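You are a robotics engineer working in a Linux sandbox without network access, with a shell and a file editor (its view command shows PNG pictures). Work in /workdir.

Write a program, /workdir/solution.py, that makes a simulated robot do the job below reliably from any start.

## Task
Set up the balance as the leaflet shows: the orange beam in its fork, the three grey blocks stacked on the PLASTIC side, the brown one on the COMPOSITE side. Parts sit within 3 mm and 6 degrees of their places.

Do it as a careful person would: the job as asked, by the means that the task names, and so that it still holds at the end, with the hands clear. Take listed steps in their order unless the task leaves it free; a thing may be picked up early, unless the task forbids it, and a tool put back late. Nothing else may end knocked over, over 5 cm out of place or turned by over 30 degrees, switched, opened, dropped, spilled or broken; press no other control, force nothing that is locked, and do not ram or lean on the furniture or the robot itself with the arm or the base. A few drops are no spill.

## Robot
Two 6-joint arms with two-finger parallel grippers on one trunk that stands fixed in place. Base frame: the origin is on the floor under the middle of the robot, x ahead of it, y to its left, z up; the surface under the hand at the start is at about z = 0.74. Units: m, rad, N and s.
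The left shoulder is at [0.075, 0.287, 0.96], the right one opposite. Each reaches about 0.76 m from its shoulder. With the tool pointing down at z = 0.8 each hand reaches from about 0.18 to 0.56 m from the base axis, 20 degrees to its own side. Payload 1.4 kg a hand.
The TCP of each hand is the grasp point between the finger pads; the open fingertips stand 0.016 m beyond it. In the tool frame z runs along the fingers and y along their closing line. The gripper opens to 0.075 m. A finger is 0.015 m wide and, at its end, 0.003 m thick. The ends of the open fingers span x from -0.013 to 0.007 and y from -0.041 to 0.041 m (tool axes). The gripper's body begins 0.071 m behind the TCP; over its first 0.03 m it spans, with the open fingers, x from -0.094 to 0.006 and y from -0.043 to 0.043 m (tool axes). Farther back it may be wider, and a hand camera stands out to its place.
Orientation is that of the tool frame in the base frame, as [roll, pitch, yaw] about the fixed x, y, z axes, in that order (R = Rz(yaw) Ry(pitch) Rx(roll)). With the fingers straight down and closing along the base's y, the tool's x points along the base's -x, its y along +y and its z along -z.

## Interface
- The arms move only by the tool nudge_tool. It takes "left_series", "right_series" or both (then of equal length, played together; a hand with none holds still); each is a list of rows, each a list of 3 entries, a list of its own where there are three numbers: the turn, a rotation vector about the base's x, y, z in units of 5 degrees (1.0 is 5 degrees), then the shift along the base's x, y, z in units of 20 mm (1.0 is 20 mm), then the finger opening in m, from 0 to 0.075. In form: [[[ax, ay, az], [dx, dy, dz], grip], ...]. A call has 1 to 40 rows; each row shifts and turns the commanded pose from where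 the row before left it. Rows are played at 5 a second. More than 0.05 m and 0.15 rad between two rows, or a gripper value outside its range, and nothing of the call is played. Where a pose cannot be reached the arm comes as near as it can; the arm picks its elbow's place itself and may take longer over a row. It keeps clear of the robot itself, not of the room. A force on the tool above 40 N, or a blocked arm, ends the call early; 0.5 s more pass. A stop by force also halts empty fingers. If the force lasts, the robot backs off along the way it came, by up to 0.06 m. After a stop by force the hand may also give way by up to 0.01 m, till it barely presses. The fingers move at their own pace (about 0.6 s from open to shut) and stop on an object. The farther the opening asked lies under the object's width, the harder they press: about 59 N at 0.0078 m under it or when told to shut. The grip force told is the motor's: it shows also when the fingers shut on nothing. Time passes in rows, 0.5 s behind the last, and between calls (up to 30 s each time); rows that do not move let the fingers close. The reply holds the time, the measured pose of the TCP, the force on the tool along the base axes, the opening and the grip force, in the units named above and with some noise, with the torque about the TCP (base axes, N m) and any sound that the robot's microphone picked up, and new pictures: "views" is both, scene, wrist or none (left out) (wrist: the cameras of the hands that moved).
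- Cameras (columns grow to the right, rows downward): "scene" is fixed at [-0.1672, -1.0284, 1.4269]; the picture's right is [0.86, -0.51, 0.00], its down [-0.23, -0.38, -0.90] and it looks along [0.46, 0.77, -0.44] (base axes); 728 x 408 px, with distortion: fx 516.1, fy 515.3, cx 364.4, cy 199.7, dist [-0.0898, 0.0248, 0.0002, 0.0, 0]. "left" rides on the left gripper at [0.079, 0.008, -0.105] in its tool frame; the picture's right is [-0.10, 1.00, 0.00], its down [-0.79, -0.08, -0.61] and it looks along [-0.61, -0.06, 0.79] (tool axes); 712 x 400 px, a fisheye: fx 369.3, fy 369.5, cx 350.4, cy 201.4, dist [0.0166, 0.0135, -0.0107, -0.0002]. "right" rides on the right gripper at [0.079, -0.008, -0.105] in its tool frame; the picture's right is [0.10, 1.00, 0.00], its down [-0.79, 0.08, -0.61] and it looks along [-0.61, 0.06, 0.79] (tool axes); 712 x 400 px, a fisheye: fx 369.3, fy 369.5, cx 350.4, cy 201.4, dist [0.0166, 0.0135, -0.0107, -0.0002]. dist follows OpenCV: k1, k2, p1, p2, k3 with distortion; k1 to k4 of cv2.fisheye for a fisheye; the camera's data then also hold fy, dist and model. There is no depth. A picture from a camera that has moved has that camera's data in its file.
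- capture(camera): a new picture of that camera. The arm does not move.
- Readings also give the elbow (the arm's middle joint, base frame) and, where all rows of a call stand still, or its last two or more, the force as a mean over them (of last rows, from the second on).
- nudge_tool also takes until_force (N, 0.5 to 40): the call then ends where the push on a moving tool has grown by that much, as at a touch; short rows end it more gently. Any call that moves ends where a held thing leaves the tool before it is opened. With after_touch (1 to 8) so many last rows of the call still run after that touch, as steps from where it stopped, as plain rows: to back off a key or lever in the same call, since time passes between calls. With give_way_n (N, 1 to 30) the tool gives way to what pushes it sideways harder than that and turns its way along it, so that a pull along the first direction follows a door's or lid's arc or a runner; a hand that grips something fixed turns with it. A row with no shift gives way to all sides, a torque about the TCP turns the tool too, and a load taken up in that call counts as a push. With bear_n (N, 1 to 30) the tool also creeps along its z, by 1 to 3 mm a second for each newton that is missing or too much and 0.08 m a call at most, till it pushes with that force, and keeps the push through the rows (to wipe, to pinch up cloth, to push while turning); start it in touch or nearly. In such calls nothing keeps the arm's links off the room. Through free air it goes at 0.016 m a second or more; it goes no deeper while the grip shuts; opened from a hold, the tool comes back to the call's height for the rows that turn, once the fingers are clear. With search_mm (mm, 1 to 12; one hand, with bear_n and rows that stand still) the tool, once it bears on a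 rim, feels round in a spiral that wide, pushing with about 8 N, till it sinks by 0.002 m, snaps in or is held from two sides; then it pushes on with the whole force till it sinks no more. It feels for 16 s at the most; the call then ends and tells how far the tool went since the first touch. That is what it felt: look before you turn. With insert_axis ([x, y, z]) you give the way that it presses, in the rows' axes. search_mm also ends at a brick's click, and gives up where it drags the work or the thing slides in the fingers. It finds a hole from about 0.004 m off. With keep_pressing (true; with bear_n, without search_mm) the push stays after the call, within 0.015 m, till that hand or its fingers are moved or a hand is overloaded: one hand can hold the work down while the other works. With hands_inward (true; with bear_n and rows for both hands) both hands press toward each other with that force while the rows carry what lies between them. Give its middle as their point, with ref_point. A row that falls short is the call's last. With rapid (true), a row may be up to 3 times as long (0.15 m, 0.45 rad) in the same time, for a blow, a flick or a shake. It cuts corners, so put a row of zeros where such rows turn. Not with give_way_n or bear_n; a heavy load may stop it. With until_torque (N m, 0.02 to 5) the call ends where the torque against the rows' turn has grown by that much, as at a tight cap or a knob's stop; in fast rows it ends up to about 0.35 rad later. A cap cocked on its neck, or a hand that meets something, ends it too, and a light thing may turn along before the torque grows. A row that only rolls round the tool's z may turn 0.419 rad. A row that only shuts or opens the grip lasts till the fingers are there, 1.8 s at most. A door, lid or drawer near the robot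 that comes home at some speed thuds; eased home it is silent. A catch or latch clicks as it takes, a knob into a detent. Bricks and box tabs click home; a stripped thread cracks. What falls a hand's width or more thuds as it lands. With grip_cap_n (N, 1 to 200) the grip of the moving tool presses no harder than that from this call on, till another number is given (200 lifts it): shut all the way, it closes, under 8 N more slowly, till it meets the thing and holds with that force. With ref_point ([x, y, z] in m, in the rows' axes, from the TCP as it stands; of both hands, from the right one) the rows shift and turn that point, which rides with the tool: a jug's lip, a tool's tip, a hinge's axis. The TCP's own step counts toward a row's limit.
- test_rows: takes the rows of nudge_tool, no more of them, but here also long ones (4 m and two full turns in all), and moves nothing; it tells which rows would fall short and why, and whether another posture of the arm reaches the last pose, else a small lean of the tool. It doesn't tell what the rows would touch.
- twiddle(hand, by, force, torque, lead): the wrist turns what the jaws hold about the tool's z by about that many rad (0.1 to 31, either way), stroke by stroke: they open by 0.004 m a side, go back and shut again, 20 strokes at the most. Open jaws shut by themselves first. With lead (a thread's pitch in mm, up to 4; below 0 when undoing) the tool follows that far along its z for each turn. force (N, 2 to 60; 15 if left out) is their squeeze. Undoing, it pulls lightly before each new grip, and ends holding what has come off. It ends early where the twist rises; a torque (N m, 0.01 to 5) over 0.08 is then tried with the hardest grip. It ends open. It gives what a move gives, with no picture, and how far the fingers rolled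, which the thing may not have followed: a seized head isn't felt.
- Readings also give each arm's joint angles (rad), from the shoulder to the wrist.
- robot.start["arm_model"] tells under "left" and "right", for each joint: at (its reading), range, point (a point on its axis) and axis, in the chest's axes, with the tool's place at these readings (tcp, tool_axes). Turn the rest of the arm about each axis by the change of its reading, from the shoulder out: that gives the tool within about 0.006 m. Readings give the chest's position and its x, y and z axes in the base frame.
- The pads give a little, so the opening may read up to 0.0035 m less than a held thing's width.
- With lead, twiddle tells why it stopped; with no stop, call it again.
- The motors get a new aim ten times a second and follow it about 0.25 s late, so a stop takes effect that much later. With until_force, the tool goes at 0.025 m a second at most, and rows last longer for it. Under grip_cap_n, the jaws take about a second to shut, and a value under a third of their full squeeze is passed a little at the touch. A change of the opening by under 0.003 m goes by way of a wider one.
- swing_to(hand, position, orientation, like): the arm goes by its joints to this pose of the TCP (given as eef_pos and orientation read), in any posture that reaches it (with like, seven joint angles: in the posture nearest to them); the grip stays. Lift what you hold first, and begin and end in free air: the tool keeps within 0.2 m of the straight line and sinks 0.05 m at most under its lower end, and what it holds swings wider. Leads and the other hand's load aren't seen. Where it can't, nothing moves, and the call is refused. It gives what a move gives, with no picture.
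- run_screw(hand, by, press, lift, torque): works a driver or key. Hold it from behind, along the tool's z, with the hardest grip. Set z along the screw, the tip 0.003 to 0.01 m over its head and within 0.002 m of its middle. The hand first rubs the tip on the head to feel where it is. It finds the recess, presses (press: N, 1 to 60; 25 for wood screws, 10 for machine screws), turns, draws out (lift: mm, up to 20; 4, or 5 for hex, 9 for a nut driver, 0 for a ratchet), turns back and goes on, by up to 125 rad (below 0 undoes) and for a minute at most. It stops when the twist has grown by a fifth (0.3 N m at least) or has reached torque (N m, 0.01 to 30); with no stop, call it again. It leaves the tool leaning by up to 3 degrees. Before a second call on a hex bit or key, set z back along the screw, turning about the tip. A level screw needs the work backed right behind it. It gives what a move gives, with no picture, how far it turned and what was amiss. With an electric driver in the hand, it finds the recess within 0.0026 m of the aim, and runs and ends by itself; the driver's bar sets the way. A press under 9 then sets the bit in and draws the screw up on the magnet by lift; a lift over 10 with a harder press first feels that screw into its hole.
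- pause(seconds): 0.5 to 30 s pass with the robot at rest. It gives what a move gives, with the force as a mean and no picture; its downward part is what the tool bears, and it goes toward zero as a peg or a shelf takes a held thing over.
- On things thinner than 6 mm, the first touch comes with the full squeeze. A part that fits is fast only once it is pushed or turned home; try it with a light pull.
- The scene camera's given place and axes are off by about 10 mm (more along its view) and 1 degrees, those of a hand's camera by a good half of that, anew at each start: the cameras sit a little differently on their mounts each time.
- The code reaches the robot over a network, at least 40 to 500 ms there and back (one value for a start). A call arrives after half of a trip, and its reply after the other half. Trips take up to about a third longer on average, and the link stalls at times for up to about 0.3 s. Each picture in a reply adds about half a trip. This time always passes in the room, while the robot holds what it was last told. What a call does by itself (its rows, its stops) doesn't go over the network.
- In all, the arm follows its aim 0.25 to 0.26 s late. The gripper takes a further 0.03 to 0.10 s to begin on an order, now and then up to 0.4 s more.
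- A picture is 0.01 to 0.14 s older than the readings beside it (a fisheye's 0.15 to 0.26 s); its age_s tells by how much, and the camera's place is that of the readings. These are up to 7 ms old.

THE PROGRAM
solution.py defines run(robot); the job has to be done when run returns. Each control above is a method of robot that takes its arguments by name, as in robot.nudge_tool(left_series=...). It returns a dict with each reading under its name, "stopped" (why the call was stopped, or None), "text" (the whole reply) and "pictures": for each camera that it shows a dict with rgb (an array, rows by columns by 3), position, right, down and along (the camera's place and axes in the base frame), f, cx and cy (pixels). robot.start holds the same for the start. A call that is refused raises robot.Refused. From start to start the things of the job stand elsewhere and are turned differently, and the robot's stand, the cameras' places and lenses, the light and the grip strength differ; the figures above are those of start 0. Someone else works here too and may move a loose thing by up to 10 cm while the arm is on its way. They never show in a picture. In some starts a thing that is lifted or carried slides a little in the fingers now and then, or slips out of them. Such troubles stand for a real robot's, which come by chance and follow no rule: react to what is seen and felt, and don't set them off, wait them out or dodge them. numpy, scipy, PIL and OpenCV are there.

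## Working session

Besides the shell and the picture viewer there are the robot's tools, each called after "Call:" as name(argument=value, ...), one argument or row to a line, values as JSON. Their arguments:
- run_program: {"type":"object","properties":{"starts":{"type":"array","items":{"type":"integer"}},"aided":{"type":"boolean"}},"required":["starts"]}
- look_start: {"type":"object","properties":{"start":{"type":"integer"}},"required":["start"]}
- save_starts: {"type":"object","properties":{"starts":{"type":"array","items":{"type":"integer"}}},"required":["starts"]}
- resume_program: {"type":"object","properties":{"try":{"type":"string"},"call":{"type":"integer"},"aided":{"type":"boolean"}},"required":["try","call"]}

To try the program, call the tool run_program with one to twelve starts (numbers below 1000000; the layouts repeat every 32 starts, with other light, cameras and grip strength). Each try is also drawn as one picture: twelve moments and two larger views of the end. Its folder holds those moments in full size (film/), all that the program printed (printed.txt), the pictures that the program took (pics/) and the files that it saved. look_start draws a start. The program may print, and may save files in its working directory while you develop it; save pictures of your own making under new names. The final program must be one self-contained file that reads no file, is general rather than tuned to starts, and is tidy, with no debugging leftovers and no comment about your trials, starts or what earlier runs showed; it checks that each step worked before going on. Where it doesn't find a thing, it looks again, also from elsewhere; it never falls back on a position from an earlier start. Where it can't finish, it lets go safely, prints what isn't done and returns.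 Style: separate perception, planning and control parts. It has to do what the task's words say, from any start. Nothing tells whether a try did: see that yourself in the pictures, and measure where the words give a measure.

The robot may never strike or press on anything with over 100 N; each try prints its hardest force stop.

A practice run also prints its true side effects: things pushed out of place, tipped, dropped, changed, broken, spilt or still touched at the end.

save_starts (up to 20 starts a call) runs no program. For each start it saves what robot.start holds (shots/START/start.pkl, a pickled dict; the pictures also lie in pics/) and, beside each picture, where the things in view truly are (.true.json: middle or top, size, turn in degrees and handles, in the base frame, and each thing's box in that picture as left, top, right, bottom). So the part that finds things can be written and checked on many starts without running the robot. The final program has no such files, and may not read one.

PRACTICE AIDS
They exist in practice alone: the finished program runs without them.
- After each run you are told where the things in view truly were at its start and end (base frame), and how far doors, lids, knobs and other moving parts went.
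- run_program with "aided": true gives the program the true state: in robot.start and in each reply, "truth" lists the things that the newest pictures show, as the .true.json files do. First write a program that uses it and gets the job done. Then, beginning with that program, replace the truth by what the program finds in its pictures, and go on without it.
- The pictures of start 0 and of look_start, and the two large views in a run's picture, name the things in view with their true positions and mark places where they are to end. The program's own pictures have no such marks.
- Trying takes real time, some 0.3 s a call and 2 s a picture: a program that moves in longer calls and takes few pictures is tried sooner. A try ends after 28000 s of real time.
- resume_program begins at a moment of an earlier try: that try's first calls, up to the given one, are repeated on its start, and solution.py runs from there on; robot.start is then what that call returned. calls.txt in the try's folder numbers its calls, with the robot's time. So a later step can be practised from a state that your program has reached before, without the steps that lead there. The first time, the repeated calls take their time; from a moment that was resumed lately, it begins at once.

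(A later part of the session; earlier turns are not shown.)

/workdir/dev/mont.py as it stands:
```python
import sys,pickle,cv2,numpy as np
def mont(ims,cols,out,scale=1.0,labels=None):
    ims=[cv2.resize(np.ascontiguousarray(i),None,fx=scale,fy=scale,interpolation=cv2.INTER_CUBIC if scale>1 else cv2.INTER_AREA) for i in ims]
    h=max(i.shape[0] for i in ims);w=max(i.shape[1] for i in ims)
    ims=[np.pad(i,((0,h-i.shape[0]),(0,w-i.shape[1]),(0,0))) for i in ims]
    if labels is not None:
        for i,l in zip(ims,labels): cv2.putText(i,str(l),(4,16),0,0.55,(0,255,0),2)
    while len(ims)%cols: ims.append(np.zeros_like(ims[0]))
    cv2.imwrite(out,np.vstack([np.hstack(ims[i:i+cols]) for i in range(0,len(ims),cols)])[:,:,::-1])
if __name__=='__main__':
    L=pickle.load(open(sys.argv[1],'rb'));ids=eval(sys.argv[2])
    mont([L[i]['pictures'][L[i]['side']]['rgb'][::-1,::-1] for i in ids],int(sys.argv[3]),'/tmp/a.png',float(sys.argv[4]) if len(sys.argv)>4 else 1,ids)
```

```bash
cd /workdir && cat src/h_hand.py src/i_job.py dev/hook.py dev/rp.py dev/q1.py dev/q2.py
```

```text
# ======================================================================================================================
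# Control: one hand
# ======================================================================================================================

class Setback(Exception):
    """A step has not gone as planned; the job goes on from a new look at how things stand."""


def camera_pose(picture):
    axes = np.array([picture["right"], picture["down"], picture["along"]]).T
    return pose(picture["position"], Rotation.from_matrix(axes).as_matrix())


def paced(poses, pace):
    """One pose a row along the stretch, eased at both ends, and at most `pace` (m) apart."""
    lengths = [np.hypot(distance(a, b), 0.2 * np.linalg.norm(turn_vector(inverse(a) @ b))) for a, b in zip(poses, poses[1:])]
    marks = np.r_[0, np.cumsum(lengths)]
    count = int(marks[-1] / pace + 2 * min(1, marks[-1] / pace)) + 1
    speeds = np.minimum(np.minimum(np.arange(count) + 1, count - np.arange(count)), 3)
    places = np.interp(marks[-1] * np.cumsum(speeds) / speeds.sum(), marks, np.arange(len(poses)))
    return [blend(poses[k], poses[k + 1], place - k) for place in places for k in [min(int(place), len(poses) - 2)]]


class Hand:
    """Moves one arm and takes its pictures. `tool` is where the hand truly is, `aim` what the arm was last told."""

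    ROWS = 40  # the most that a call takes

    def __init__(self, robot, side):
        self.robot, self.side, self.sign = robot, side, 1 if side == "left" else -1
        self.arm = Arm(robot.start, side)
        self.calibration = Calibration(self.arm)
        self.tool = Body(None, np.eye(4), name="hand")
        self.grip = FULL_OPENING
        self._read(robot.start)
        self.aim = self.reading
        self.mount = inverse(self.reading) @ camera_pose(robot.start["pictures"][side])
        self.camera = Body(None, self.mount, self.tool)
        self.parking = tool_pose((0.29, 0.39 * self.sign, 1.0))

    def _read(self, reply):
        self.width = reply[self.side + "_width"]
        self.tool.shape = hand_shape(round(self.width / MM))
        self._place(pose(reply[self.side + "_eef_pos"], Rotation.from_euler("xyz", reply[self.side + "_orientation"]).as_matrix()))

    def _place(self, reading):
        self.reading, self.tool.local = reading, self.calibration.tool(reading)

    def _play(self, aims):
        """Sends the arm through these commanded poses, one a row."""
        for first in range(0, len(aims), self.ROWS):
            rows = []
            for aim in aims[first:first + self.ROWS]:
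                change = np.r_[turn_vector(aim @ inverse(self.aim)) / (5 * DEG), (aim - self.aim)[:3, 3] / (20 * MM)]
                rows.append([change[:3].tolist(), change[3:].tolist(), float(self.grip)])
                self.aim = aim
            reply = self.robot.nudge_tool(**{self.side + "_series": rows}, views="none")
            self._read(reply)
            if reply["stopped"] or distance(self.aim, self.reading) > 0.035:
                self.aim = self.reading
                raise Setback(f"the {self.side} arm stopped short ({reply['stopped'] or 'it cannot follow'})")

    def picture(self):
        picture = self.robot.capture(camera=self.side)["pictures"][self.side]
        self._place(camera_pose(picture) @ inverse(self.mount))
        return View(picture, self.camera)

    def find_mount(self):
        """Finds how the camera sits on the hand, from where it shows the open fingers."""
        starts = [stepped(self.mount, twist((x, y, 0))) for x in (-6, 0, 6) for y in (-6, 0, 6)]
        view, fits = self.picture(), []
        for self.camera.local in starts:
            priors = {self.camera: (self.mount, spread((3.5, 3.5, 6), 0.35))}
            fits.append(Fit(view, [self.tool], [self.tool], priors, (14, 8, 5, 3, 2)))
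        set_poses(max(fits, key=lambda fit: fit.merit).poses)

        if opening != self.grip:
            self.grip = opening
            self._play([self.aim])

    def follow(self, stretches, pace):
        """Moves the tool along these stretches of true poses, easing through the corners between them."""
        aims = [self.aim]
        for stretch in stretches:
            aims += paced([aims[-1], *self.calibration.readings(stretch[1:])], pace)
        self._play(aims[1:] + aims[-1:])

    def error(self, body, goal):
        """The twist from the goal to the body, which is the tool or the thing in it."""
        return twist_between(goal, body.pose)

    def settle(self, body, goal, tolerance, tries=4):
        """Brings the body to the goal by the arm's readings, adding what is still missing to the aim."""
        for _ in range(tries):
            if (np.abs(self.error(body, goal)) < tolerance).all():
                break
            offset = inverse(self.tool.pose) @ body.pose
            wanted, reached = self.calibration.readings([goal @ inverse(offset), self.tool.pose]) @ offset
            shift, rotation = (wanted - reached)[:3, 3], turn_vector(wanted @ inverse(reached))
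            shift = shift - np.clip(0.25 * shift, -1 * MM, 1 * MM)
            rotation = rotation - np.clip(0.5 * rotation, -0.7 * DEG, 0.7 * DEG)
            aim = self.aim @ offset
            aim = pose(aim[:3, 3] + shift, turn(rotation) @ aim[:3, :3]) @ inverse(offset)
            self._play(paced([self.aim, aim], 12 * MM) + [aim])


# ======================================================================================================================
# Control: the job
# ======================================================================================================================

Step = collections.namedtuple("Step", "name bearer place words")
STEPS = [Step("beam", "stand", seat(), "the beam in its fork"),
         Step("brown", "beam", tray_place(1), "the brown block on the COMPOSITE tray")]
STEPS += [Step("grey", "beam", tray_place(-1, level), f"grey block {level + 1} on the PLASTIC tray") for level in range(3)]

IN_PLACE = {BLOCK: twist(2.2, 3.5), BEAM: twist(2.2, (3, 6, 3))}
ROUGHLY = twist(3, 2.5)


def misfit(thing, step):
    """The twist from the step's place to the thing, whichever way round it lies."""
    return min((twist_between(step.place, thing.local @ half) for half in (np.eye(4), HALF_TURN)), key=lambda t: abs(t[5]))


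class Job:
    MOST_MOVES = 60

    def __init__(self, robot):
        self.hands = [Hand(robot, "left"), Hand(robot, "right")]
        self.scene = Scene()
        self.planner = Planner(self.scene, self.hands)

    def load_of(self, hand):
        return next(iter(self.scene.borne_by(hand.tool)), None)

    def fulfilled_by(self, step):
        return next((thing for thing in self.scene.named(step.name) if thing.parent and thing.parent.name == step.bearer
                     and (np.abs(misfit(thing, step)) < IN_PLACE[thing.shape]).all()), None)

    def open_steps(self):
        return [step for step in STEPS if self.fulfilled_by(step) is None]

    def goal_of(self, step):
        return self.scene.one(step.bearer).pose @ step.place

    def travel(self, hand, goal, opening):
        """Brings the hand over the goal."""
        for other in self.hands:
            if other is not hand:
                self.park(other)
        self.go_over(hand, goal, opening)

    def go_over(self, hand, goal, opening):
        load = self.load_of(hand)
        route = self.planner.route(hand, goal, hand.width if load else max(opening, hand.width))
        if route is None:
            raise Setback(f"no free way for the {hand.side} hand")
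        if not load:
            hand.follow(route[:1], 0.022)
            hand.grip, route = opening, route[1:]
        hand.follow(route, 0.014 if load else 0.022)

    def park(self, hand):
        if distance(hand.tool.pose, hand.parking) > 0.05:
            self.go_over(hand, hand.parking, hand.grip)

    def look(self, hand, *things):
        seen = self.scene.observe(hand)
        for thing in things:
            if thing not in seen:
                raise Setback(f"the {hand.side} camera does not show the {thing.name} where it should be")

    def align(self, hand, body, goal, tolerance, things, tries=3):
        """Moves and looks till the picture shows the body at the goal, which is a function; says whether it does."""
        for _ in range(tries):
            hand.settle(body, goal(), 0.7 * tolerance)
            self.look(hand, *things)
            if (np.abs(hand.error(body, goal())) < tolerance).all():
                return True
        return False

    def begin(self):
        for hand in self.hands:
            hand.follow([arc(hand, hand.tool.pose, hand.parking, False)], 0.022)
        for hand in self.hands:
            hand.find_mount()
        for hand in self.hands:
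            hand.grip = 3 * MM
            for y in (0.39, 0.25, 0.1):
                hand.follow([line(hand.tool.pose, tool_pose((0.31, y * hand.sign, 1.0)))], 0.022)
                self.scene.observe(hand, surveying=True)
            hand.follow([line(hand.tool.pose, hand.parking)], 0.022)

    def fetch(self, step):
        goal = self.goal_of(step)
        placed = [self.fulfilled_by(other) for other in STEPS]
        things = sorted((thing for thing in self.scene.named(step.name) if thing not in placed),
                        key=lambda thing: distance(thing.pose, goal))
        pick = self.planner.choose_pick(things, goal)
        if pick is None:
            raise Setback(f"no hand can take the {step.name}")
        hand, thing, grasp, turned = pick

        def tool(backed):
            return thing.pose @ turned @ shifted(grasp.tool, backed * grasp.back)

        self.travel(hand, tool(1), grasp.opening)
        self.look(hand)
        if thing.lost:
            raise Setback(f"the {thing.name} has been moved")
        self.align(hand, hand.tool, lambda: tool(1), ROUGHLY, [thing])
        self.align(hand, hand.tool, lambda: tool(0), twist(2, 2), [thing])
        self.take(hand, thing, grasp, turned)

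    def take(self, hand, thing, grasp, turned):
        hand.set_grip(0.0)
        if not -4.5 * MM < hand.width - held_width(thing, grasp.tool) < 2 * MM:
            hand.set_grip(grasp.opening)
            raise Setback(f"the fingers did not close on the {thing.name}")
        miss = twist_between(thing.pose @ turned @ grasp.tool, hand.tool.pose)
        thing.parent, thing.local = hand.tool, inverse(stepped(grasp.tool, miss * (1, 0, 1, 0, 1, 0)))
        hand.settle(hand.tool, raised(hand.tool.pose, LIFT[thing.shape]), twist(5, 3), 3)
        self.look(hand, thing)

    def deliver(self, hand, step):
        thing = self.load_of(hand)
        grasp = Grasp(inverse(thing.local), None, None)
        grasp = min(GRASPS[thing.shape], key=lambda g: np.abs(g.tool - grasp.tool).sum())._replace(tool=grasp.tool)
        goal = self.goal_of(step)
        place = self.planner.final_place(hand, thing, grasp, goal)
        bearer = self.scene.one(step.bearer)
        if place is None:
            place, bearer = self.planner.waiting_place(hand, thing, grasp, goal), None
        if place is None:
            raise Setback(f"no place for the {thing.name}")
        local = inverse(bearer.pose) @ place if bearer else place

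        def over(height):
            return lambda: (bearer.pose if bearer else np.eye(4)) @ stepped(local, twist((0, 0, height)))

        self.travel(hand, raised(place @ grasp.tool, LIFT[thing.shape]), 0.0)
        watched = [thing, bearer] if bearer else [thing]
        self.look(hand, thing)
        self.align(hand, thing, over(LIFT[thing.shape] / MM), ROUGHLY, watched)
        if bearer is None:
            self.align(hand, thing, over(2), twist((5, 5, 2), (1.5, 1.5, 3)), watched)
        elif thing.shape is BEAM:
            self.align(hand, thing, over(29), twist((2, 1.2, 2.5), 1.2), watched, 4)
            self.align(hand, thing, over(10), twist((1.2, 1, 2.5), 1), watched, 4)
            self.align(hand, thing, over(1.5), twist((1, 0.8, 1.2), (1, 1.5, 0.7)), watched, 5)
        elif step.place[2, 3] < TRAY_RIM * MM + 0.01:
            for _ in range(4):
                self.align(hand, thing, over(10), twist((0.6, 0.6, 1.2), (1, 1, 0.6)), watched, 6)
                if self.align(hand, thing, over(3), twist((1.6, 1.6, 2), 2), watched, 1):
                    break
        else:
            self.align(hand, thing, over(6), twist((1.2, 1.2, 1.5), 1.2), watched, 4)
            self.align(hand, thing, over(1.2), twist((0.9, 0.9, 1.2), 1.2), watched, 4)
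        tool = hand.tool.pose
        hand.set_grip(release_opening(thing, grasp.tool))
        thing.parent, thing.local = bearer, stepped(local, hand.error(thing, over(0)()) * (1, 1, 0, 0, 0, 1))
        if bearer and thing.shape is BEAM and abs(yaw_of(thing.local)) > np.pi / 2:
            thing.local = thing.local @ HALF_TURN
        hand.settle(hand.tool, shifted(tool, place[:3, :3] @ grasp.back), twist(6, 3), 2)
        self.look(hand, *watched)

    def work(self):
        self.begin()
        for _ in range(self.MOST_MOVES):
            steps = self.open_steps()
            if not steps:
                break
            holding = next((hand for hand in self.hands if self.load_of(hand)), None)
            if holding:
                self.deliver(holding, steps[0])
            else:
                self.fetch(steps[0])
        for hand in self.hands:
            self.park(hand)


def run(robot):
    Job(robot).work()


# ---------------------------------------------------------------- DEV HOOK
import pickle, traceback, time
np.set_printoptions(precision=1, suppress=True, linewidth=250)
DEV = dict(log=open("log.txt", "w"), n=0, obs=[], truth=None, t=0.0, job=None, calls=[])
def _md(t): return np.r_[t[:3] * 1e3, np.degrees(t[3:])]
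def _log(*a): print(f"{DEV['n']:4d} {DEV['t']:6.1f}", *a, file=DEV["log"], flush=True)
_print = print
def print(*a, **k):
    if "file" not in k: _log("PRINT", *a)
    _print(*a, **k)
class _Robot:
    def __init__(s, robot): s.robot = robot; s.start = robot.start; s.Refused = robot.Refused
    def __getattr__(s, name):
        def call(**k):
            r = getattr(s.robot, name)(**k); DEV["n"] += 1; DEV["t"] = r.get("time_s", DEV["t"])
            if name == "capture": DEV["truth"] = r.pop("truth", None); DEV["pic"] = {a: b for a, b in r["pictures"][k["camera"]].items() if a != "rgb"}
            else:
                DEV["calls"].append((DEV["n"], k, {a: b for a, b in r.items() if a not in ("pictures", "truth")}))
                extra = [l for l in r["text"].split("\n") if not l.startswith(("left_", "right_", "time_s", "chest", "left joints allow", "right joints allow"))]
                if r["stopped"] or extra: _log("  REPLY", r["stopped"], extra)
            return r
        return call
def _state(job):
    things = job.scene.things; tools = [h.tool for h in job.hands]
    return dict(things=[(t.name, t.local.copy(), None if t.parent is None else (tools + things).index(t.parent) if t.parent in tools + things else None, t.lost) for t in things],
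                hands=[dict(tool=h.tool.local.copy(), width=h.width, cam=h.camera.local.copy(), mount=h.mount, reading=h.reading, aim=h.aim, grip=h.grip,
                            cal=(h.calibration.errors.copy(), h.calibration.covariance.copy(), h.calibration.remainder.copy(), h.calibration.begun)) for h in job.hands],
                ground=None if job.scene.ground is None else (job.scene.ground.frame, job.scene.ground.box.copy()))
_MATCH = {}
_fit = Fit.__init__
def _fit_logged(s, *a, **k):
    _fit(s, *a, **k); _MATCH.update({b: (s.match[b], s.seen[b]) for b in s.match})
Fit.__init__ = _fit_logged
_observe = Scene.observe
def _observe_logged(s, hand, *a, **k):
    job = DEV["job"]; before = _state(job); pred = hand.tool.local; t0 = time.process_time(); _MATCH.clear()
    seen = _observe(s, hand, *a, **k)
    DEV["obs"].append(dict(n=DEV["n"], side=hand.side, before=before, after=_state(job), truth=DEV["truth"], pic=DEV["pic"], seen=[s.things.index(t) for t in seen if t in s.things]))
    _log(f"  look {hand.side[0]}", _md(twist_between(pred, hand.tool.local)), " ".join(f"{t.name[:2]}{'' if t in seen else '?'}{'LOST' if t.lost else ''}:{_MATCH[t][0]:.2f}/{_MATCH[t][1]}" for t in s.things if t in _MATCH), f"{time.process_time() - t0:.1f}s")
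    return seen
Scene.observe = _observe_logged
def _trace(cls, name, after=None):
    f = getattr(cls, name, None)
    if f is None: return
    def g(s, *a, **k):
        if after is None: _log(name, *[getattr(x, "words", None) or getattr(x, "side", None) or getattr(x, "name", "") for x in a])
        t0 = time.process_time(); r = f(s, *a, **k)
        if after: _log(name, after(s, r, *a, **k), f"{time.process_time() - t0:.1f}s")
        return r
    setattr(cls, name, g)
for _n in ("fetch", "deliver", "take", "recover", "survey", "inspect", "release", "search"): _trace(Job, _n)
_trace(Job, "align", lambda s, r, hand, body, goal, *a, **k: f"{r} {_md(hand.error(body, goal()))}")
_trace(Hand, "settle", lambda s, r, body, goal, *a, **k: f"    {_md(s.error(body, goal))} aim-read {(s.aim - s.reading)[:3, 3] * 1e3}")
_trace(Hand, "set_grip", lambda s, r, o: f"{o * 1e3:.1f} -> {s.width * 1e3:.1f}")
_trace(Planner, "choose_pick", lambda s, r, *a, **k: r and f"{r.hand.side} {r.thing.name} at {r.thing.pose[:3, 3] * 1e3} grasp {[g is r.grasp for g in GRASPS[r.thing.shape]].index(True)} turned {np.degrees(yaw_of(r.turned)):.0f}")
_trace(Planner, "waiting_place", lambda s, r, *a, **k: None if r is None else f"{r[:3, 3] * 1e3} {np.degrees(yaw_of(r)):.0f}")
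_trace(Planner, "route", lambda s, r, *a, **k: r and f"{r[0][0][:3, 3] * 1e3} {r[1][0][:3, 3] * 1e3} {r[1][-1][:3, 3] * 1e3} -> {a[1][:3, 3] * 1e3}")
_init = Job.__init__
def _init_logged(s, robot): _init(s, robot); DEV["job"] = s
Job.__init__ = _init_logged
_run = run
def run(robot):
    try: _run(_Robot(robot))
    except Exception:
        _log(traceback.format_exc()); _print(traceback.format_exc()[-400:])
    job = DEV["job"]
    for st in STEPS:
        c = [t for t in job.scene.named(st.name) if t.parent and t.parent.name == st.bearer]
        if c: _log("END", st.words, min((_md(misfit(t, st)) for t in c), key=lambda m: np.abs(m[:3]).sum()))
    _print("calls", DEV["n"], "time", DEV["t"], "open", len(job.open_steps()))
    pickle.dump(dict(obs=DEV["obs"], calls=DEV["calls"], start={k: v for k, v in robot.start.items()}), open("dev.pkl", "wb"))
"""replay helpers: R=Run('012_start2'); sc,hand,H=R.state(n,'after')"""
from dbg import *
globals().update(load())
from PIL import Image
class FakeRobot:
    Refused=ValueError
    def __init__(s,st): s.start=st
    def capture(s,camera): return dict(pictures={camera:s.pic})
class Run:
    def __init__(s,name):
        s.dir=sorted(glob.glob(f'/workdir/runs/{name}'))[-1];d=pickle.load(open(s.dir+'/dev.pkl','rb'));s.__dict__.update(d);s.by={o['n']:o for o in s.obs}
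        ns=[int(l.split()[0]) for l in open(s.dir+'/calls.txt') if 'capture' in l];fs=sorted((f for f in glob.glob(s.dir+'/pics/*.png') if '/000_' not in f),key=lambda f:int(f.split('/')[-1].split('_')[0]));s.files=dict(zip(ns,fs))
    def state(s,n,when='after'):
        o=s.by[n];S=o[when];rb=FakeRobot(s.start);job=Job(rb);H=job.hands;sc=job.scene
        rb.pic=dict(o['pic'],rgb=np.array(Image.open(s.files[n]).convert('RGB')))
        for h,d in zip(H,S['hands']):
            h.tool.local=d['tool'];h.width=d['width'];h.tool.shape=hand_shape(round(d['width']*1e3));h.camera.local=d['cam'];h.reading=d['reading'];h.aim=d['aim'];h.grip=d['grip']
            c=h.calibration;c.errors,c.covariance,c.remainder,c.begun=d['cal'][:4]
        sc.things=[Body(SHAPES[nm],loc,name=nm) for nm,loc,_,_ in S['things']];al=[h.tool for h in H]+sc.things
        for t,(_,_,p,lost) in zip(sc.things,S['things']): t.parent=None if p is None else al[p];t.lost=lost
        if S['ground']: sc.ground=Ground(S['ground'][0]);sc.ground.box=S['ground'][1].copy()
        h=H[o['side']=='right'];s.job=job;s.view=View(rb.pic,h.camera);return sc,h
    def show(s,n,when='after',z=1.5,redo=False,plain=False,gamma=0.7):
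        sc,h=s.state(n,'before' if redo else when)
        if redo: sc.observe(h)
        im=np.ascontiguousarray(overlay(s.view,[] if plain else sc.present+[h.tool],z,gamma=gamma));cv2.putText(im,str(n),(5,20),0,0.7,(255,255,0),2);return im
def sheet(ims,cols=2,out='/tmp/a.png'):
    ims=ims+[ims[0]*0]*(-len(ims)%cols);cv2.imwrite(out,np.vstack([np.hstack(ims[i:i+cols]) for i in range(0,len(ims),cols)])[...,::-1])
if __name__=='__main__':
    R=Run(sys.argv[1]);o=sys.argv[3] if len(sys.argv)>3 else ''
    ns=eval(sys.argv[2]);sheet([R.show(n,'before' if 'b' in o else 'after',z=2.5 if len(ns)==1 else 1.3 if len(ns)<7 else 0.9,redo='r' in o,plain='p' in o) for n in ns],1 if len(ns)==1 else 2 if len(ns)<7 else 3)
from rp import *
R=Run(sys.argv[1]);lo,hi=eval(sys.argv[2])
ev=[(n,'move',k,r) for n,k,r in R.calls]+[(o['n'],'look',o,None) for o in R.obs];last={}
for n,kind,k,r in sorted(ev,key=lambda e:e[0]):
    if kind=='move':
        side='left' if 'left_series' in k else 'right';rows=k[side+'_series'];P=toolpose(r,side)
        if lo<=n<=hi: print(n,side[0],len(rows),'cmd',np.sum([x[1] for x in rows],0)*20,np.sum([x[0] for x in rows],0)*5,'moved',(P-last.get(side,P))[:3,3]*1e3,np.degrees(turn_vector(P@inverse(last.get(side,P)))),'F',r[side+'_wrist_force'],'w',r[side+'_width'])
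    else:
        side=k['side'];P=k['after']['hands'][side=='right']['reading']
        if lo<=n<=hi: print(n,'   look creep',(P-last[side])[:3,3]*1e3,np.degrees(turn_vector(P@inverse(last[side]))),'age',k['pic']['age_s'],[(t['name'][:9],t['centre'],t.get('yaw'),t.get('tilt')) for t in k['truth'] if 'beam' in t['name']])
    last[side]=P
from rp import *
def moves(name):
    R=Run(name);out={'left':[],'right':[]}
    for side in out:
        arm=Arm(R.start,side);aim=toolpose(R.start,side);P=aim
        for n,k,r in R.calls:
            if side+'_series' not in k: continue
            a0,P0=aim,P;path=[]
            for t,d,g in k[side+'_series']: aim=pose(aim[:3,3]+np.array(d)*.02,turn(np.array(t)*5*DEG)@aim[:3,:3]);path.append(aim)
            P=toolpose(r,side);q=arm.solve([a0,aim,P0,P]);out[side].append(dict(n=n,a0=q[0],a1=q[1],q0=q[2],q1=q[3],tau=arm.load(q[3:])[0],w=r[side+'_width'],path=arm.solve(path),raw=np.array(r[side+'_joint angles'])[JOINTS],stopped=r['stopped']))
            if r['stopped']: aim=P
    return out
if __name__=='__main__':
    np.set_printoptions(precision=1,suppress=True,linewidth=250,formatter={'float':lambda x:f'{x:6.1f}'})
    M=moves(sys.argv[1])[sys.argv[2]];lo,hi=eval(sys.argv[3])
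    for m in M:
        if lo<=m['n']<=hi: print(m['n'],'da',(m['a1']-m['a0'])*1e3,'dq',(m['q1']-m['q0'])*1e3,'e',(m['a1']-m['q1'])*1e3)
    print(m['tau'])
```

```bash
cd /workdir && cat dev/dbg.py; grep -n "" runs/012_start10/log.txt | sed -n 1,170p | cut -c1-190
```

```text
import sys,pickle,glob,os,time
sys.path.insert(0,'/workdir/dev')
from mont import mont
import numpy as np,cv2
np.set_printoptions(precision=2,suppress=True,linewidth=200)
G={}
def load(upto='z'):
    names=[n for n in sorted(os.listdir('/workdir/src')) if n[0]<=upto]
    src=''.join(open(f'/workdir/src/{n}').read() for n in names);open('/tmp/lib.py','w').write(src)
    exec(compile(src,'/tmp/lib.py','exec'),G);return G
def overlay(view,bodies,z=2,crop=None,gamma=0.8,reach=2):
    im=cv2.resize(np.clip(255*(view.rgb.clip(0)/255.)**gamma,0,255).astype(np.uint8),None,fx=z,fy=z,interpolation=cv2.INTER_CUBIC);U=[]
    for b in bodies:
        idx,lk,u,n=G['visible_edges'](view,b,bodies)
        if not len(idx): continue
        f,w=G['find_edges'](view,lk,u,n,reach)
        u=(u+.5)*z-.5
        if crop is b or (isinstance(crop,list) and b in crop): U.append(u)
        for p,ok in zip(u,(w>0)&(np.abs(f)<1)): cv2.circle(im,(int(p[0]*16),int(p[1]*16)),int(6+3*z),(0,255,0) if ok else (255,0,255),-1,cv2.LINE_AA,4)
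    if U:
        U=np.vstack(U);a=np.maximum(U.min(0)-20,0).astype(int);b=(U.max(0)+20).astype(int);im=im[a[1]:b[1],a[0]:b[0]]
    return im[::-1,::-1]
def campose(pic):
    from scipy.spatial.transform import Rotation
    M=np.eye(4);M[:3,:3]=Rotation.from_matrix(np.array([pic['right'],pic['down'],pic['along']]).T).as_matrix();M[:3,3]=pic['position'];return M
def toolpose(r,side):
    from scipy.spatial.transform import Rotation
    M=np.eye(4);M[:3,:3]=Rotation.from_euler('xyz',r[side+'_orientation']).as_matrix();M[:3,3]=r[side+'_eef_pos'];return M
def mmdeg(t): return np.r_[t[:3]*1e3,np.degrees(t[3:])]
1:   1    3.6   REPLY None ["left joints allow a turn about the tool's z of: [1.745, -2.443]"]
2:   2    7.8   REPLY None ["right joints allow a turn about the tool's z of: [2.443, -1.745]"]
3:   5   10.6   REPLY None ["left joints allow a turn about the tool's z of: [1.745, -2.443]"]
4:   6   10.6   look l [ 8.5  6.9  1.6 -0.2 -3.2  0.5] st:0.97/530 be:1.00/262 br:1.00/160 gr:0.95/186 gr:0.95/186 7.2s
5:   7   20.8   REPLY None ["left joints allow a turn about the tool's z of: [2.269, -1.92]"]
6:   8   20.8   look l [ 0.5 -1.5 -1.6 -0.1  0.1  0. ] st:0.99/238 be:0.99/436 br:0.95/186 gr:0.97/178 gr:0.97/178 le:0.83/103 4.8s
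7:   9   28.6   REPLY None ["left joints allow a turn about the tool's z of: [2.793, -1.396]"]
8:  10   28.6   look l [-2.3 -4.5  2.6 -0.4  0.2  0. ] st:1.00/153 be:0.99/454 br:0.93/124 gr:0.88/113 gr:0.88/113 gr:0.97/186 2.8s
9:  11   35.5   REPLY None ["left joints allow a turn about the tool's z of: [1.745, -2.443]"]
10:  12   37.0   REPLY None ["right joints allow a turn about the tool's z of: [2.443, -1.745]"]
11:  13   37.0   look r [ 4.2 -3.2  0.4  0.1  0.3 -3.7] st:0.98/574 gr:0.95/118 1.9s
12:  14   42.0   REPLY None ["right joints allow a turn about the tool's z of: [1.92, -2.443]"]
13:  15   42.0   look r [-3.7  0.1 -1.6  0.7  0.   0.1] st:0.98/575 br:0.96/186 gr:0.97/186 gr:0.97/186 gr:0.92/103 0.7s
14:  16   45.6   REPLY None ["right joints allow a turn about the tool's z of: [1.396, -2.793]"]
15:  17   45.6   look r [-1.7 -0.1  1.   0.2 -0.2 -0. ] st:0.97/400 be:1.00/412 br:1.00/142 gr:0.95/186 gr:0.95/186 gr:0.68/142 1.2s
16:  18   51.2   REPLY None ["right joints allow a turn about the tool's z of: [2.443, -1.92]"]
17:  18   51.2 fetch the beam in its fork
18:  18   51.2 choose_pick left beam at [536.1 470.9 812. ] grasp 12 turned 180 0.4s
19:  18   51.2 route [289.2 388.1 999.3] [289.2 388.1 999.3] [437.8 564.2 800.7] -> [437.8 564.2 800.7] 0.1s
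20:  19   52.7   REPLY None ["left joints allow a turn about the tool's z of: [1.745, -2.443]"]
21:  20   57.3   REPLY None ["left joints allow a turn about the tool's z of: [1.92, -2.269]"]
22:  21   57.3   look l [-3.4 -2.1 -3.7  0.7  0.5 -0.3] be:0.95/394 0.2s
23:  22   59.5   REPLY None ["left joints allow a turn about the tool's z of: [1.92, -2.269]"]
24:  23   60.6   REPLY None ["left joints allow a turn about the tool's z of: [1.92, -2.269]"]
25:  24   61.7   REPLY None ["left joints allow a turn about the tool's z of: [1.92, -2.269]"]
26:  24   61.7 settle     [-1.9  0.8  1.1 -0.  -0.5 -0.1] aim-read [-3.  -0.5 -5.3] 0.0s
27:  25   61.7   look l [-0.   0.1 -0.4  0.1  0.1 -0. ] be:0.89/363 0.2s
28:  25   61.7 align True [-1.8  1.1  0.6  0.1 -0.4 -0.1] 0.2s
29:  26   64.2   REPLY None ["left joints allow a turn about the tool's z of: [1.92, -2.269]"]
30:  27   65.5   REPLY None ["left joints allow a turn about the tool's z of: [1.92, -2.269]"]
31:  28   66.6   REPLY None ["left joints allow a turn about the tool's z of: [1.92, -2.269]"]
32:  28   66.6 settle     [-1.3  0.2  0.8 -0.  -0.1 -0.2] aim-read [ 0.7 -2.1 -2.9] 0.0s
33:  29   66.6   look l [-0.2  0.2 -0.9  0.1  0.2  0. ] be:1.00/274 0.2s
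34:  30   68.2   REPLY None ["left joints allow a turn about the tool's z of: [1.92, -2.269]"]
35:  31   69.3   REPLY None ["left joints allow a turn about the tool's z of: [1.92, -2.269]"]
36:  32   70.3   REPLY None ["left joints allow a turn about the tool's z of: [1.92, -2.269]"]
37:  32   70.3 settle     [ 0.3  0.1  0.7  0.   0.2 -0.3] aim-read [-0.9 -2.9 -3.2] 0.0s
38:  33   70.3   look l [ 0.4  0.2 -0.2  0.   0.   0. ] be:1.00/302 0.2s
39:  33   70.3 align True [ 0.4  0.5  0.6  0.1  0.2 -0.2] 0.4s
40:  33   70.3 take left beam  
41:  34   72.4   REPLY None ["left joints allow a turn about the tool's z of: [1.92, -2.269]"]
42:  34   72.4 set_grip 0.0 -> 52.6 0.0s
43:  35   74.3   REPLY None ["left joints allow a turn about the tool's z of: [1.92, -2.269]"]
44:  36   76.2   REPLY None ["left joints allow a turn about the tool's z of: [1.92, -2.269]"]
45:  36   76.2 settle     [ 5.   1.8  0.8 -0.6  1.5  0.4] aim-read [15.5  2.4 19.6] 0.0s
46:  37   76.2   look l [ 0.3  0.6 -0.4 -0.   0.  -0. ] be:1.00/281 0.1s
47:  37   76.2 deliver left the beam in its fork
48:  37   76.2 route [445.6 574.2 788.9] [445.6 574.2 908.9] [586.  215.9 908.9] -> [586.  215.9 815.6] 2.5s
49:  38   88.0   REPLY None ["left joints allow a turn about the tool's z of: [2.269, -1.92]"]
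50:  39   89.5   REPLY None ["left joints allow a turn about the tool's z of: [2.269, -1.92]"]
51:  40   89.5   look l [-1.6  2.8  3.6 -0.4 -0.1  0.5] st:0.92/396 be:0.97/283 0.3s
52:  41   92.7   REPLY None ["left joints allow a turn about the tool's z of: [2.269, -1.92]"]
53:  42   94.0   REPLY None ["left joints allow a turn about the tool's z of: [2.269, -1.92]"]
54:  43   95.1   REPLY None ["left joints allow a turn about the tool's z of: [2.269, -1.92]"]
55:  43   95.1 settle     [-0.7  0.4 -0.7  0.   0.4  0.2] aim-read [ 7.  -9.3  5.3] 0.0s
56:  44   95.1   look l [-0.1  0.2 -0.1 -0.2 -0.   0. ] st:0.99/409 be:0.96/284 0.3s
57:  44   95.1 align True [-0.8  0.7 -1.   0.1  0.6  0.1] 0.3s
58:  45   97.0   REPLY None ["left joints allow a turn about the tool's z of: [2.269, -1.92]"]
59:  46   98.1   REPLY None ["left joints allow a turn about the tool's z of: [2.269, -1.92]"]
60:  46   98.1 settle     [ 0.3 -0.5 -0.7 -0.1  0.1  0. ] aim-read [ 7.3 -8.3  4.9] 0.0s
61:  47   98.1   look l [-0.   0.1 -0.9 -0.1  0.   0. ] st:0.98/423 be:0.97/283 0.3s
62:  47   98.1 align True [ 0.2 -0.7 -0.1 -0.2  0.1 -0.1] 0.3s
63:  48  100.3   REPLY None ["left joints allow a turn about the tool's z of: [2.269, -1.92]"]
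64:  49  101.4   REPLY None ["left joints allow a turn about the tool's z of: [2.269, -1.92]"]
65:  49  101.4 settle     [ 0.2  0.  -0.3  0.1 -0.  -0.1] aim-read [ 7.9 -7.9  4.8] 0.0s
66:  50  101.4   look l [-0.3 -0.3 -0.6 -0.   0.   0.1] st:0.97/350 be:0.98/266 0.3s
67:  50  101.4 align True [ 0.6  0.1  0.2 -0.1  0.  -0.2] 0.3s
68:  51  103.2   REPLY None ["left joints allow a turn about the tool's z of: [2.269, -1.92]"]
69:  52  104.6   REPLY None ["left joints allow a turn about the tool's z of: [2.269, -1.92]"]
70:  53  105.6   REPLY None ["left joints allow a turn about the tool's z of: [2.269, -1.92]"]
71:  54  106.7   REPLY None ["left joints allow a turn about the tool's z of: [2.269, -1.92]"]
72:  54  106.7 settle     [ 0.2 -0.2 -1.5  0.5 -0.5  0.1] aim-read [ 5.  -5.5  3.4] 0.0s
73:  55  106.7   look l [-0.2  0.6 -0.4  0.  -0.   0. ] st:0.98/313 be:0.95/255 gr:0.85/41 gr:0.83/41 0.4s
74:  55  106.7 align True [-0.3 -0.4 -0.9  0.5 -0.5  0.1] 0.4s
75:  56  108.4   REPLY None ["left joints allow a turn about the tool's z of: [2.269, -1.92]"]
76:  56  108.4 set_grip 70.9 -> 70.8 0.0s
77:  57  110.6   REPLY None ["left joints allow a turn about the tool's z of: [2.269, -1.92]"]
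78:  58  112.0   REPLY None ["left joints allow a turn about the tool's z of: [2.269, -1.92]"]
79:  58  112.0 settle     [-1.  -0.7  1.4  0.4 -0.6 -0.4] aim-read [-3.6 -4.1  6.8] 0.0s
80:  59  112.0   look l [ 0.8  0.1  0.3  0.2  0.  -0. ] st:0.97/394 be:0.86/338 0.2s
81:  59  112.0 fetch the brown block on the COMPOSITE tray
82:  59  112.0 choose_pick right brown at [493.   11.3 750. ] grasp 0 turned 0 0.7s
83:  59  112.0 route [571.8 214.9 820. ] [571.8 214.9 820. ] [ 290.  390. 1000.] -> [ 290.  390. 1000.] 0.0s
84:  60  114.6   REPLY None ["left joints allow a turn about the tool's z of: [2.269, -1.92]"]
85:  61  119.7   REPLY None ["left joints allow a turn about the tool's z of: [1.745, -2.443]"]
86:  61  119.7 route [ 288.1 -389.4 1000.1] [ 288.1 -389.4 1000.1] [450.3 -10.1 806.8] -> [450.3 -10.1 806.8] 0.0s
87:  62  120.9   REPLY None ["right joints allow a turn about the tool's z of: [2.443, -1.92]"]
88:  63  127.0   REPLY None ["right joints allow a turn about the tool's z of: [1.745, -2.269]"]
89:  64  127.0   look r [-3.6 -3.8  0.7  0.1  1.4 -0.6] st:0.72/373 be:0.85/266 br:0.90/142 gr:0.96/146 gr:0.96/146 0.4s
90:  65  128.9   REPLY None ["right joints allow a turn about the tool's z of: [1.745, -2.269]"]
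91:  66  130.0   REPLY None ["right joints allow a turn about the tool's z of: [1.745, -2.269]"]
92:  67  131.1   REPLY None ["right joints allow a turn about the tool's z of: [1.745, -2.269]"]
93:  67  131.1 settle     [ 1.2  0.1  1.7 -0.1  0.4 -0.1] aim-read [-1.8 -0.3 -3.1] 0.0s
94:  68  131.1   look r [-0.5  0.1 -0.3 -0.1 -0.1 -0. ] st:0.72/370 be:0.87/272 br:0.89/142 gr:0.94/145 gr:0.95/146 0.6s
95:  68  131.1 align True [ 1.   0.1  1.1 -0.2  0.4 -0.1] 0.6s
96:  69  133.9   REPLY None ["right joints allow a turn about the tool's z of: [1.745, -2.269]"]
97:  70  135.2   REPLY None ["right joints allow a turn about the tool's z of: [1.745, -2.269]"]
98:  71  136.3   REPLY None ["right joints allow a turn about the tool's z of: [1.745, -2.269]"]
99:  71  136.3 settle     [-1.2  0.2 -0.2  0.  -0.5  0.2] aim-read [ 0.2 -1.1 -5.2] 0.0s
100:  72  136.3   look r [-0.4  2.9 -0.7  0.  -0.1 -0. ] st:0.76/248 be:0.74/152 br:0.86/140 gr:0.97/121 gr:0.97/121 0.8s
101:  73  138.6   REPLY None ["right joints allow a turn about the tool's z of: [1.745, -2.269]"]
102:  74  139.7   REPLY None ["right joints allow a turn about the tool's z of: [1.745, -2.269]"]
103:  74  139.7 settle     [-1.   1.3 -0.2  0.1 -0.6  0.2] aim-read [ 1.4 -3.2 -5.5] 0.0s
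104:  75  139.7   look r [-0.1  0.5  0.1 -0.1 -0.1  0. ] st:0.72/241 be:0.67/130 br:0.86/140 gr:0.93/123 gr:0.93/123 1.1s
105:  75  139.7 align True [-1.2  1.9  0.   0.1 -0.7  0.2] 2.0s
106:  75  139.7 take right brown  
107:  76  142.6   REPLY None ["right joints allow a turn about the tool's z of: [1.745, -2.269]"]
108:  76  142.6 set_grip 0.0 -> 44.3 0.0s
109:  77  144.3   REPLY None ["right joints allow a turn about the tool's z of: [1.745, -2.269]"]
110:  78  146.1   REPLY None ["right joints allow a turn about the tool's z of: [1.745, -2.269]"]
111:  79  147.3   REPLY None ["right joints allow a turn about the tool's z of: [1.745, -2.269]"]
112:  79  147.3 settle     [ 1.  -0.8 -0.6  0.2  1.1 -0.1] aim-read [ 9.4  5.7 17.1] 0.0s
113:  80  147.3   look r [ 0.6 -0.3  1.3  0.1  0.4 -0.1] st:0.83/286 be:0.78/162 br:0.98/103 gr:0.90/181 gr:0.90/181 0.4s
114:  80  147.3 deliver right the brown block on the COMPOSITE tray
115:  80  147.3 route [469.   -0.5 789.4] [469.   -0.5 909.4] [568.4 -46.9 909.4] -> [595.3 -33.5 816.6] 1.3s
116:  81  155.3   REPLY None ["right joints allow a turn about the tool's z of: [1.571, -2.618]"]
117:  82  155.3   look r [ 0.3  4.9  1.5 -0.3 -1.1  0.3] st:0.87/309 be:0.81/400 br:0.94/103 0.3s
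118:  83  158.7   REPLY None ["right joints allow a turn about the tool's z of: [1.571, -2.618]"]
119:  84  159.9   REPLY None ["right joints allow a turn about the tool's z of: [1.571, -2.443]"]
120:  84  159.9 settle     [ 0.8 -1.4  1.4  0.  -0.1 -0.9] aim-read [ 7.3 -0.2  1.5] 0.0s
121:  85  159.9   look r [-1.2 -0.7  0.4 -0.2 -0.2  0.1] st:0.98/376 be:0.86/301 br:0.95/103 0.2s
122:  85  159.9 align True [ 2.  -2.1  2.3  0.  -0.3 -1.1] 0.3s
123:  86  162.1   REPLY None ["right joints allow a turn about the tool's z of: [1.571, -2.443]"]
124:  87  163.4   REPLY None ["right joints allow a turn about the tool's z of: [1.571, -2.443]"]
125:  88  164.5   REPLY None ["right joints allow a turn about the tool's z of: [1.571, -2.443]"]
126:  89  165.6   REPLY None ["right joints allow a turn about the tool's z of: [1.571, -2.443]"]
127:  89  165.6 settle     [ 0.3 -0.1 -2.7 -0.  -0.3 -0.1] aim-read [2.3 0.  4.4] 0.0s
128:  90  165.6   look r [-1.  -1.3  0.9  0.1 -0.1  0. ] st:0.98/394 be:0.86/260 br:0.90/106 0.8s
129:  91  167.8   REPLY None ["right joints allow a turn about the tool's z of: [1.571, -2.443]"]
130:  92  169.1   REPLY None ["right joints allow a turn about the tool's z of: [1.571, -2.443]"]
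131:  93  170.4   REPLY None ["right joints allow a turn about the tool's z of: [1.571, -2.618]"]
132:  94  171.6   REPLY None ["right joints allow a turn about the tool's z of: [1.571, -2.618]"]
133:  94  171.6 settle     [-1.1 -1.  -1.1 -0.4  0.6  0.1] aim-read [ 8.5  4.3 15.4] 0.0s
134:  95  171.6   look r [-0.2 -0.5  0.3 -0.1 -0.  -0.1] st:0.98/421 be:0.91/261 br:0.90/94 0.4s
135:  96  173.8   REPLY None ["right joints allow a turn about the tool's z of: [1.571, -2.618]"]
136:  97  175.2   REPLY None ["right joints allow a turn about the tool's z of: [1.571, -2.618]"]
137:  98  176.2   REPLY None ["right joints allow a turn about the tool's z of: [1.571, -2.618]"]
138:  99  177.3   REPLY None ["right joints allow a turn about the tool's z of: [1.571, -2.618]"]
139:  99  177.3 settle     [-2.2 -0.6 -0.6 -0.4  0.1  0.1] aim-read [10.   4.9 20.3] 0.0s
140: 100  177.3   look r [-1.  -0.9  0.4  0.1  0.  -0. ] st:0.98/395 be:0.86/263 br:0.86/74 0.3s
141: 101  179.2   REPLY None ["right joints allow a turn about the tool's z of: [1.571, -2.618]"]
142: 102  180.4   REPLY None ["right joints allow a turn about the tool's z of: [1.571, -2.618]"]
143: 103  181.4   REPLY None ["right joints allow a turn about the tool's z of: [1.571, -2.618]"]
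144: 104  182.5   REPLY None ["right joints allow a turn about the tool's z of: [1.571, -2.618]"]
145: 104  182.5 settle     [ 0.9 -0.3  0.9  0.3  0.1  0. ] aim-read [ 6.1  4.9 19.7] 0.0s
146: 105  182.5   look r [-0.1  0.2  0.5 -0.1 -0.   0. ] st:0.97/380 be:0.90/259 br:0.72/92 0.4s
147: 106  184.7   REPLY None ["right joints allow a turn about the tool's z of: [1.571, -2.618]"]
148: 107  185.8   REPLY None ["right joints allow a turn about the tool's z of: [1.571, -2.443]"]
149: 108  186.9   REPLY None ["right joints allow a turn about the tool's z of: [1.571, -2.443]"]
150: 109  188.0   REPLY None ["right joints allow a turn about the tool's z of: [1.571, -2.443]"]
151: 109  188.0 settle     [-0.4  1.3  0.1 -0.3 -0.  -0.1] aim-read [ 9.   1.3 20.3] 0.0s
152: 110  188.0   look r [ 0.5  3.2 -0.5 -0.2 -0.2 -0.2] st:0.96/421 be:0.84/272 br:0.77/95 0.7s
153: 111  190.3   REPLY None ["right joints allow a turn about the tool's z of: [1.571, -2.443]"]
154: 112  191.3   REPLY None ["right joints allow a turn about the tool's z of: [1.571, -2.443]"]
155: 112  191.3 settle     [-0.2 -0.  -0.3  0.3  0.1 -0.2] aim-read [ 9.4  1.1 20.3] 0.0s
156: 113  191.3   look r [-0.5  0.5  0.1  0.1  0.   0.1] st:0.97/423 be:0.91/273 br:0.79/94 0.4s
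157: 113  191.3 align True [-0.5 -0.3  0.2  0.2 -0.1 -0. ] 3.3s
158: 114  193.2   REPLY None ["right joints allow a turn about the tool's z of: [1.571, -2.443]"]
159: 115  194.5   REPLY None ["right joints allow a turn about the tool's z of: [1.571, -2.443]"]
160: 116  195.8   REPLY None ["right joints allow a turn about the tool's z of: [1.571, -2.443]"]
161: 117  197.1   REPLY None ["right joints allow a turn about the tool's z of: [1.571, -2.443]"]
162: 117  197.1 settle     [ 1.7  1.   5.4  0.3 -0.9  0.3] aim-read [ 4.2 -1.1 -1.4] 0.0s
163: 118  197.1   look r [-2.1 -0.1 -0.7 -0.1 -0.2  0. ] st:0.97/421 be:0.95/282 br:0.84/91 0.3s
164: 118  197.1 align False [ 3.3  1.3  7.2  0.5 -0.8  1. ] 0.4s
165: 119  198.8   REPLY None ["right joints allow a turn about the tool's z of: [1.571, -2.443]"]
166: 120  199.8   REPLY None ["right joints allow a turn about the tool's z of: [1.571, -2.443]"]
167: 121  201.0   REPLY None ["right joints allow a turn about the tool's z of: [1.571, -2.443]"]
168: 122  202.3   REPLY None ["right joints allow a turn about the tool's z of: [1.571, -2.443]"]
169: 122  202.3 settle     [-0.8 -0.2  0.3 -0.   0.2  0. ] aim-read [ 6.2 -0.3  3.9] 0.0s
170: 123  202.3   look r [-1.2 -2.   1.2  0.1 -0.   0.1] st:0.97/416 be:0.94/266 br:0.84/80 0.4s
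```

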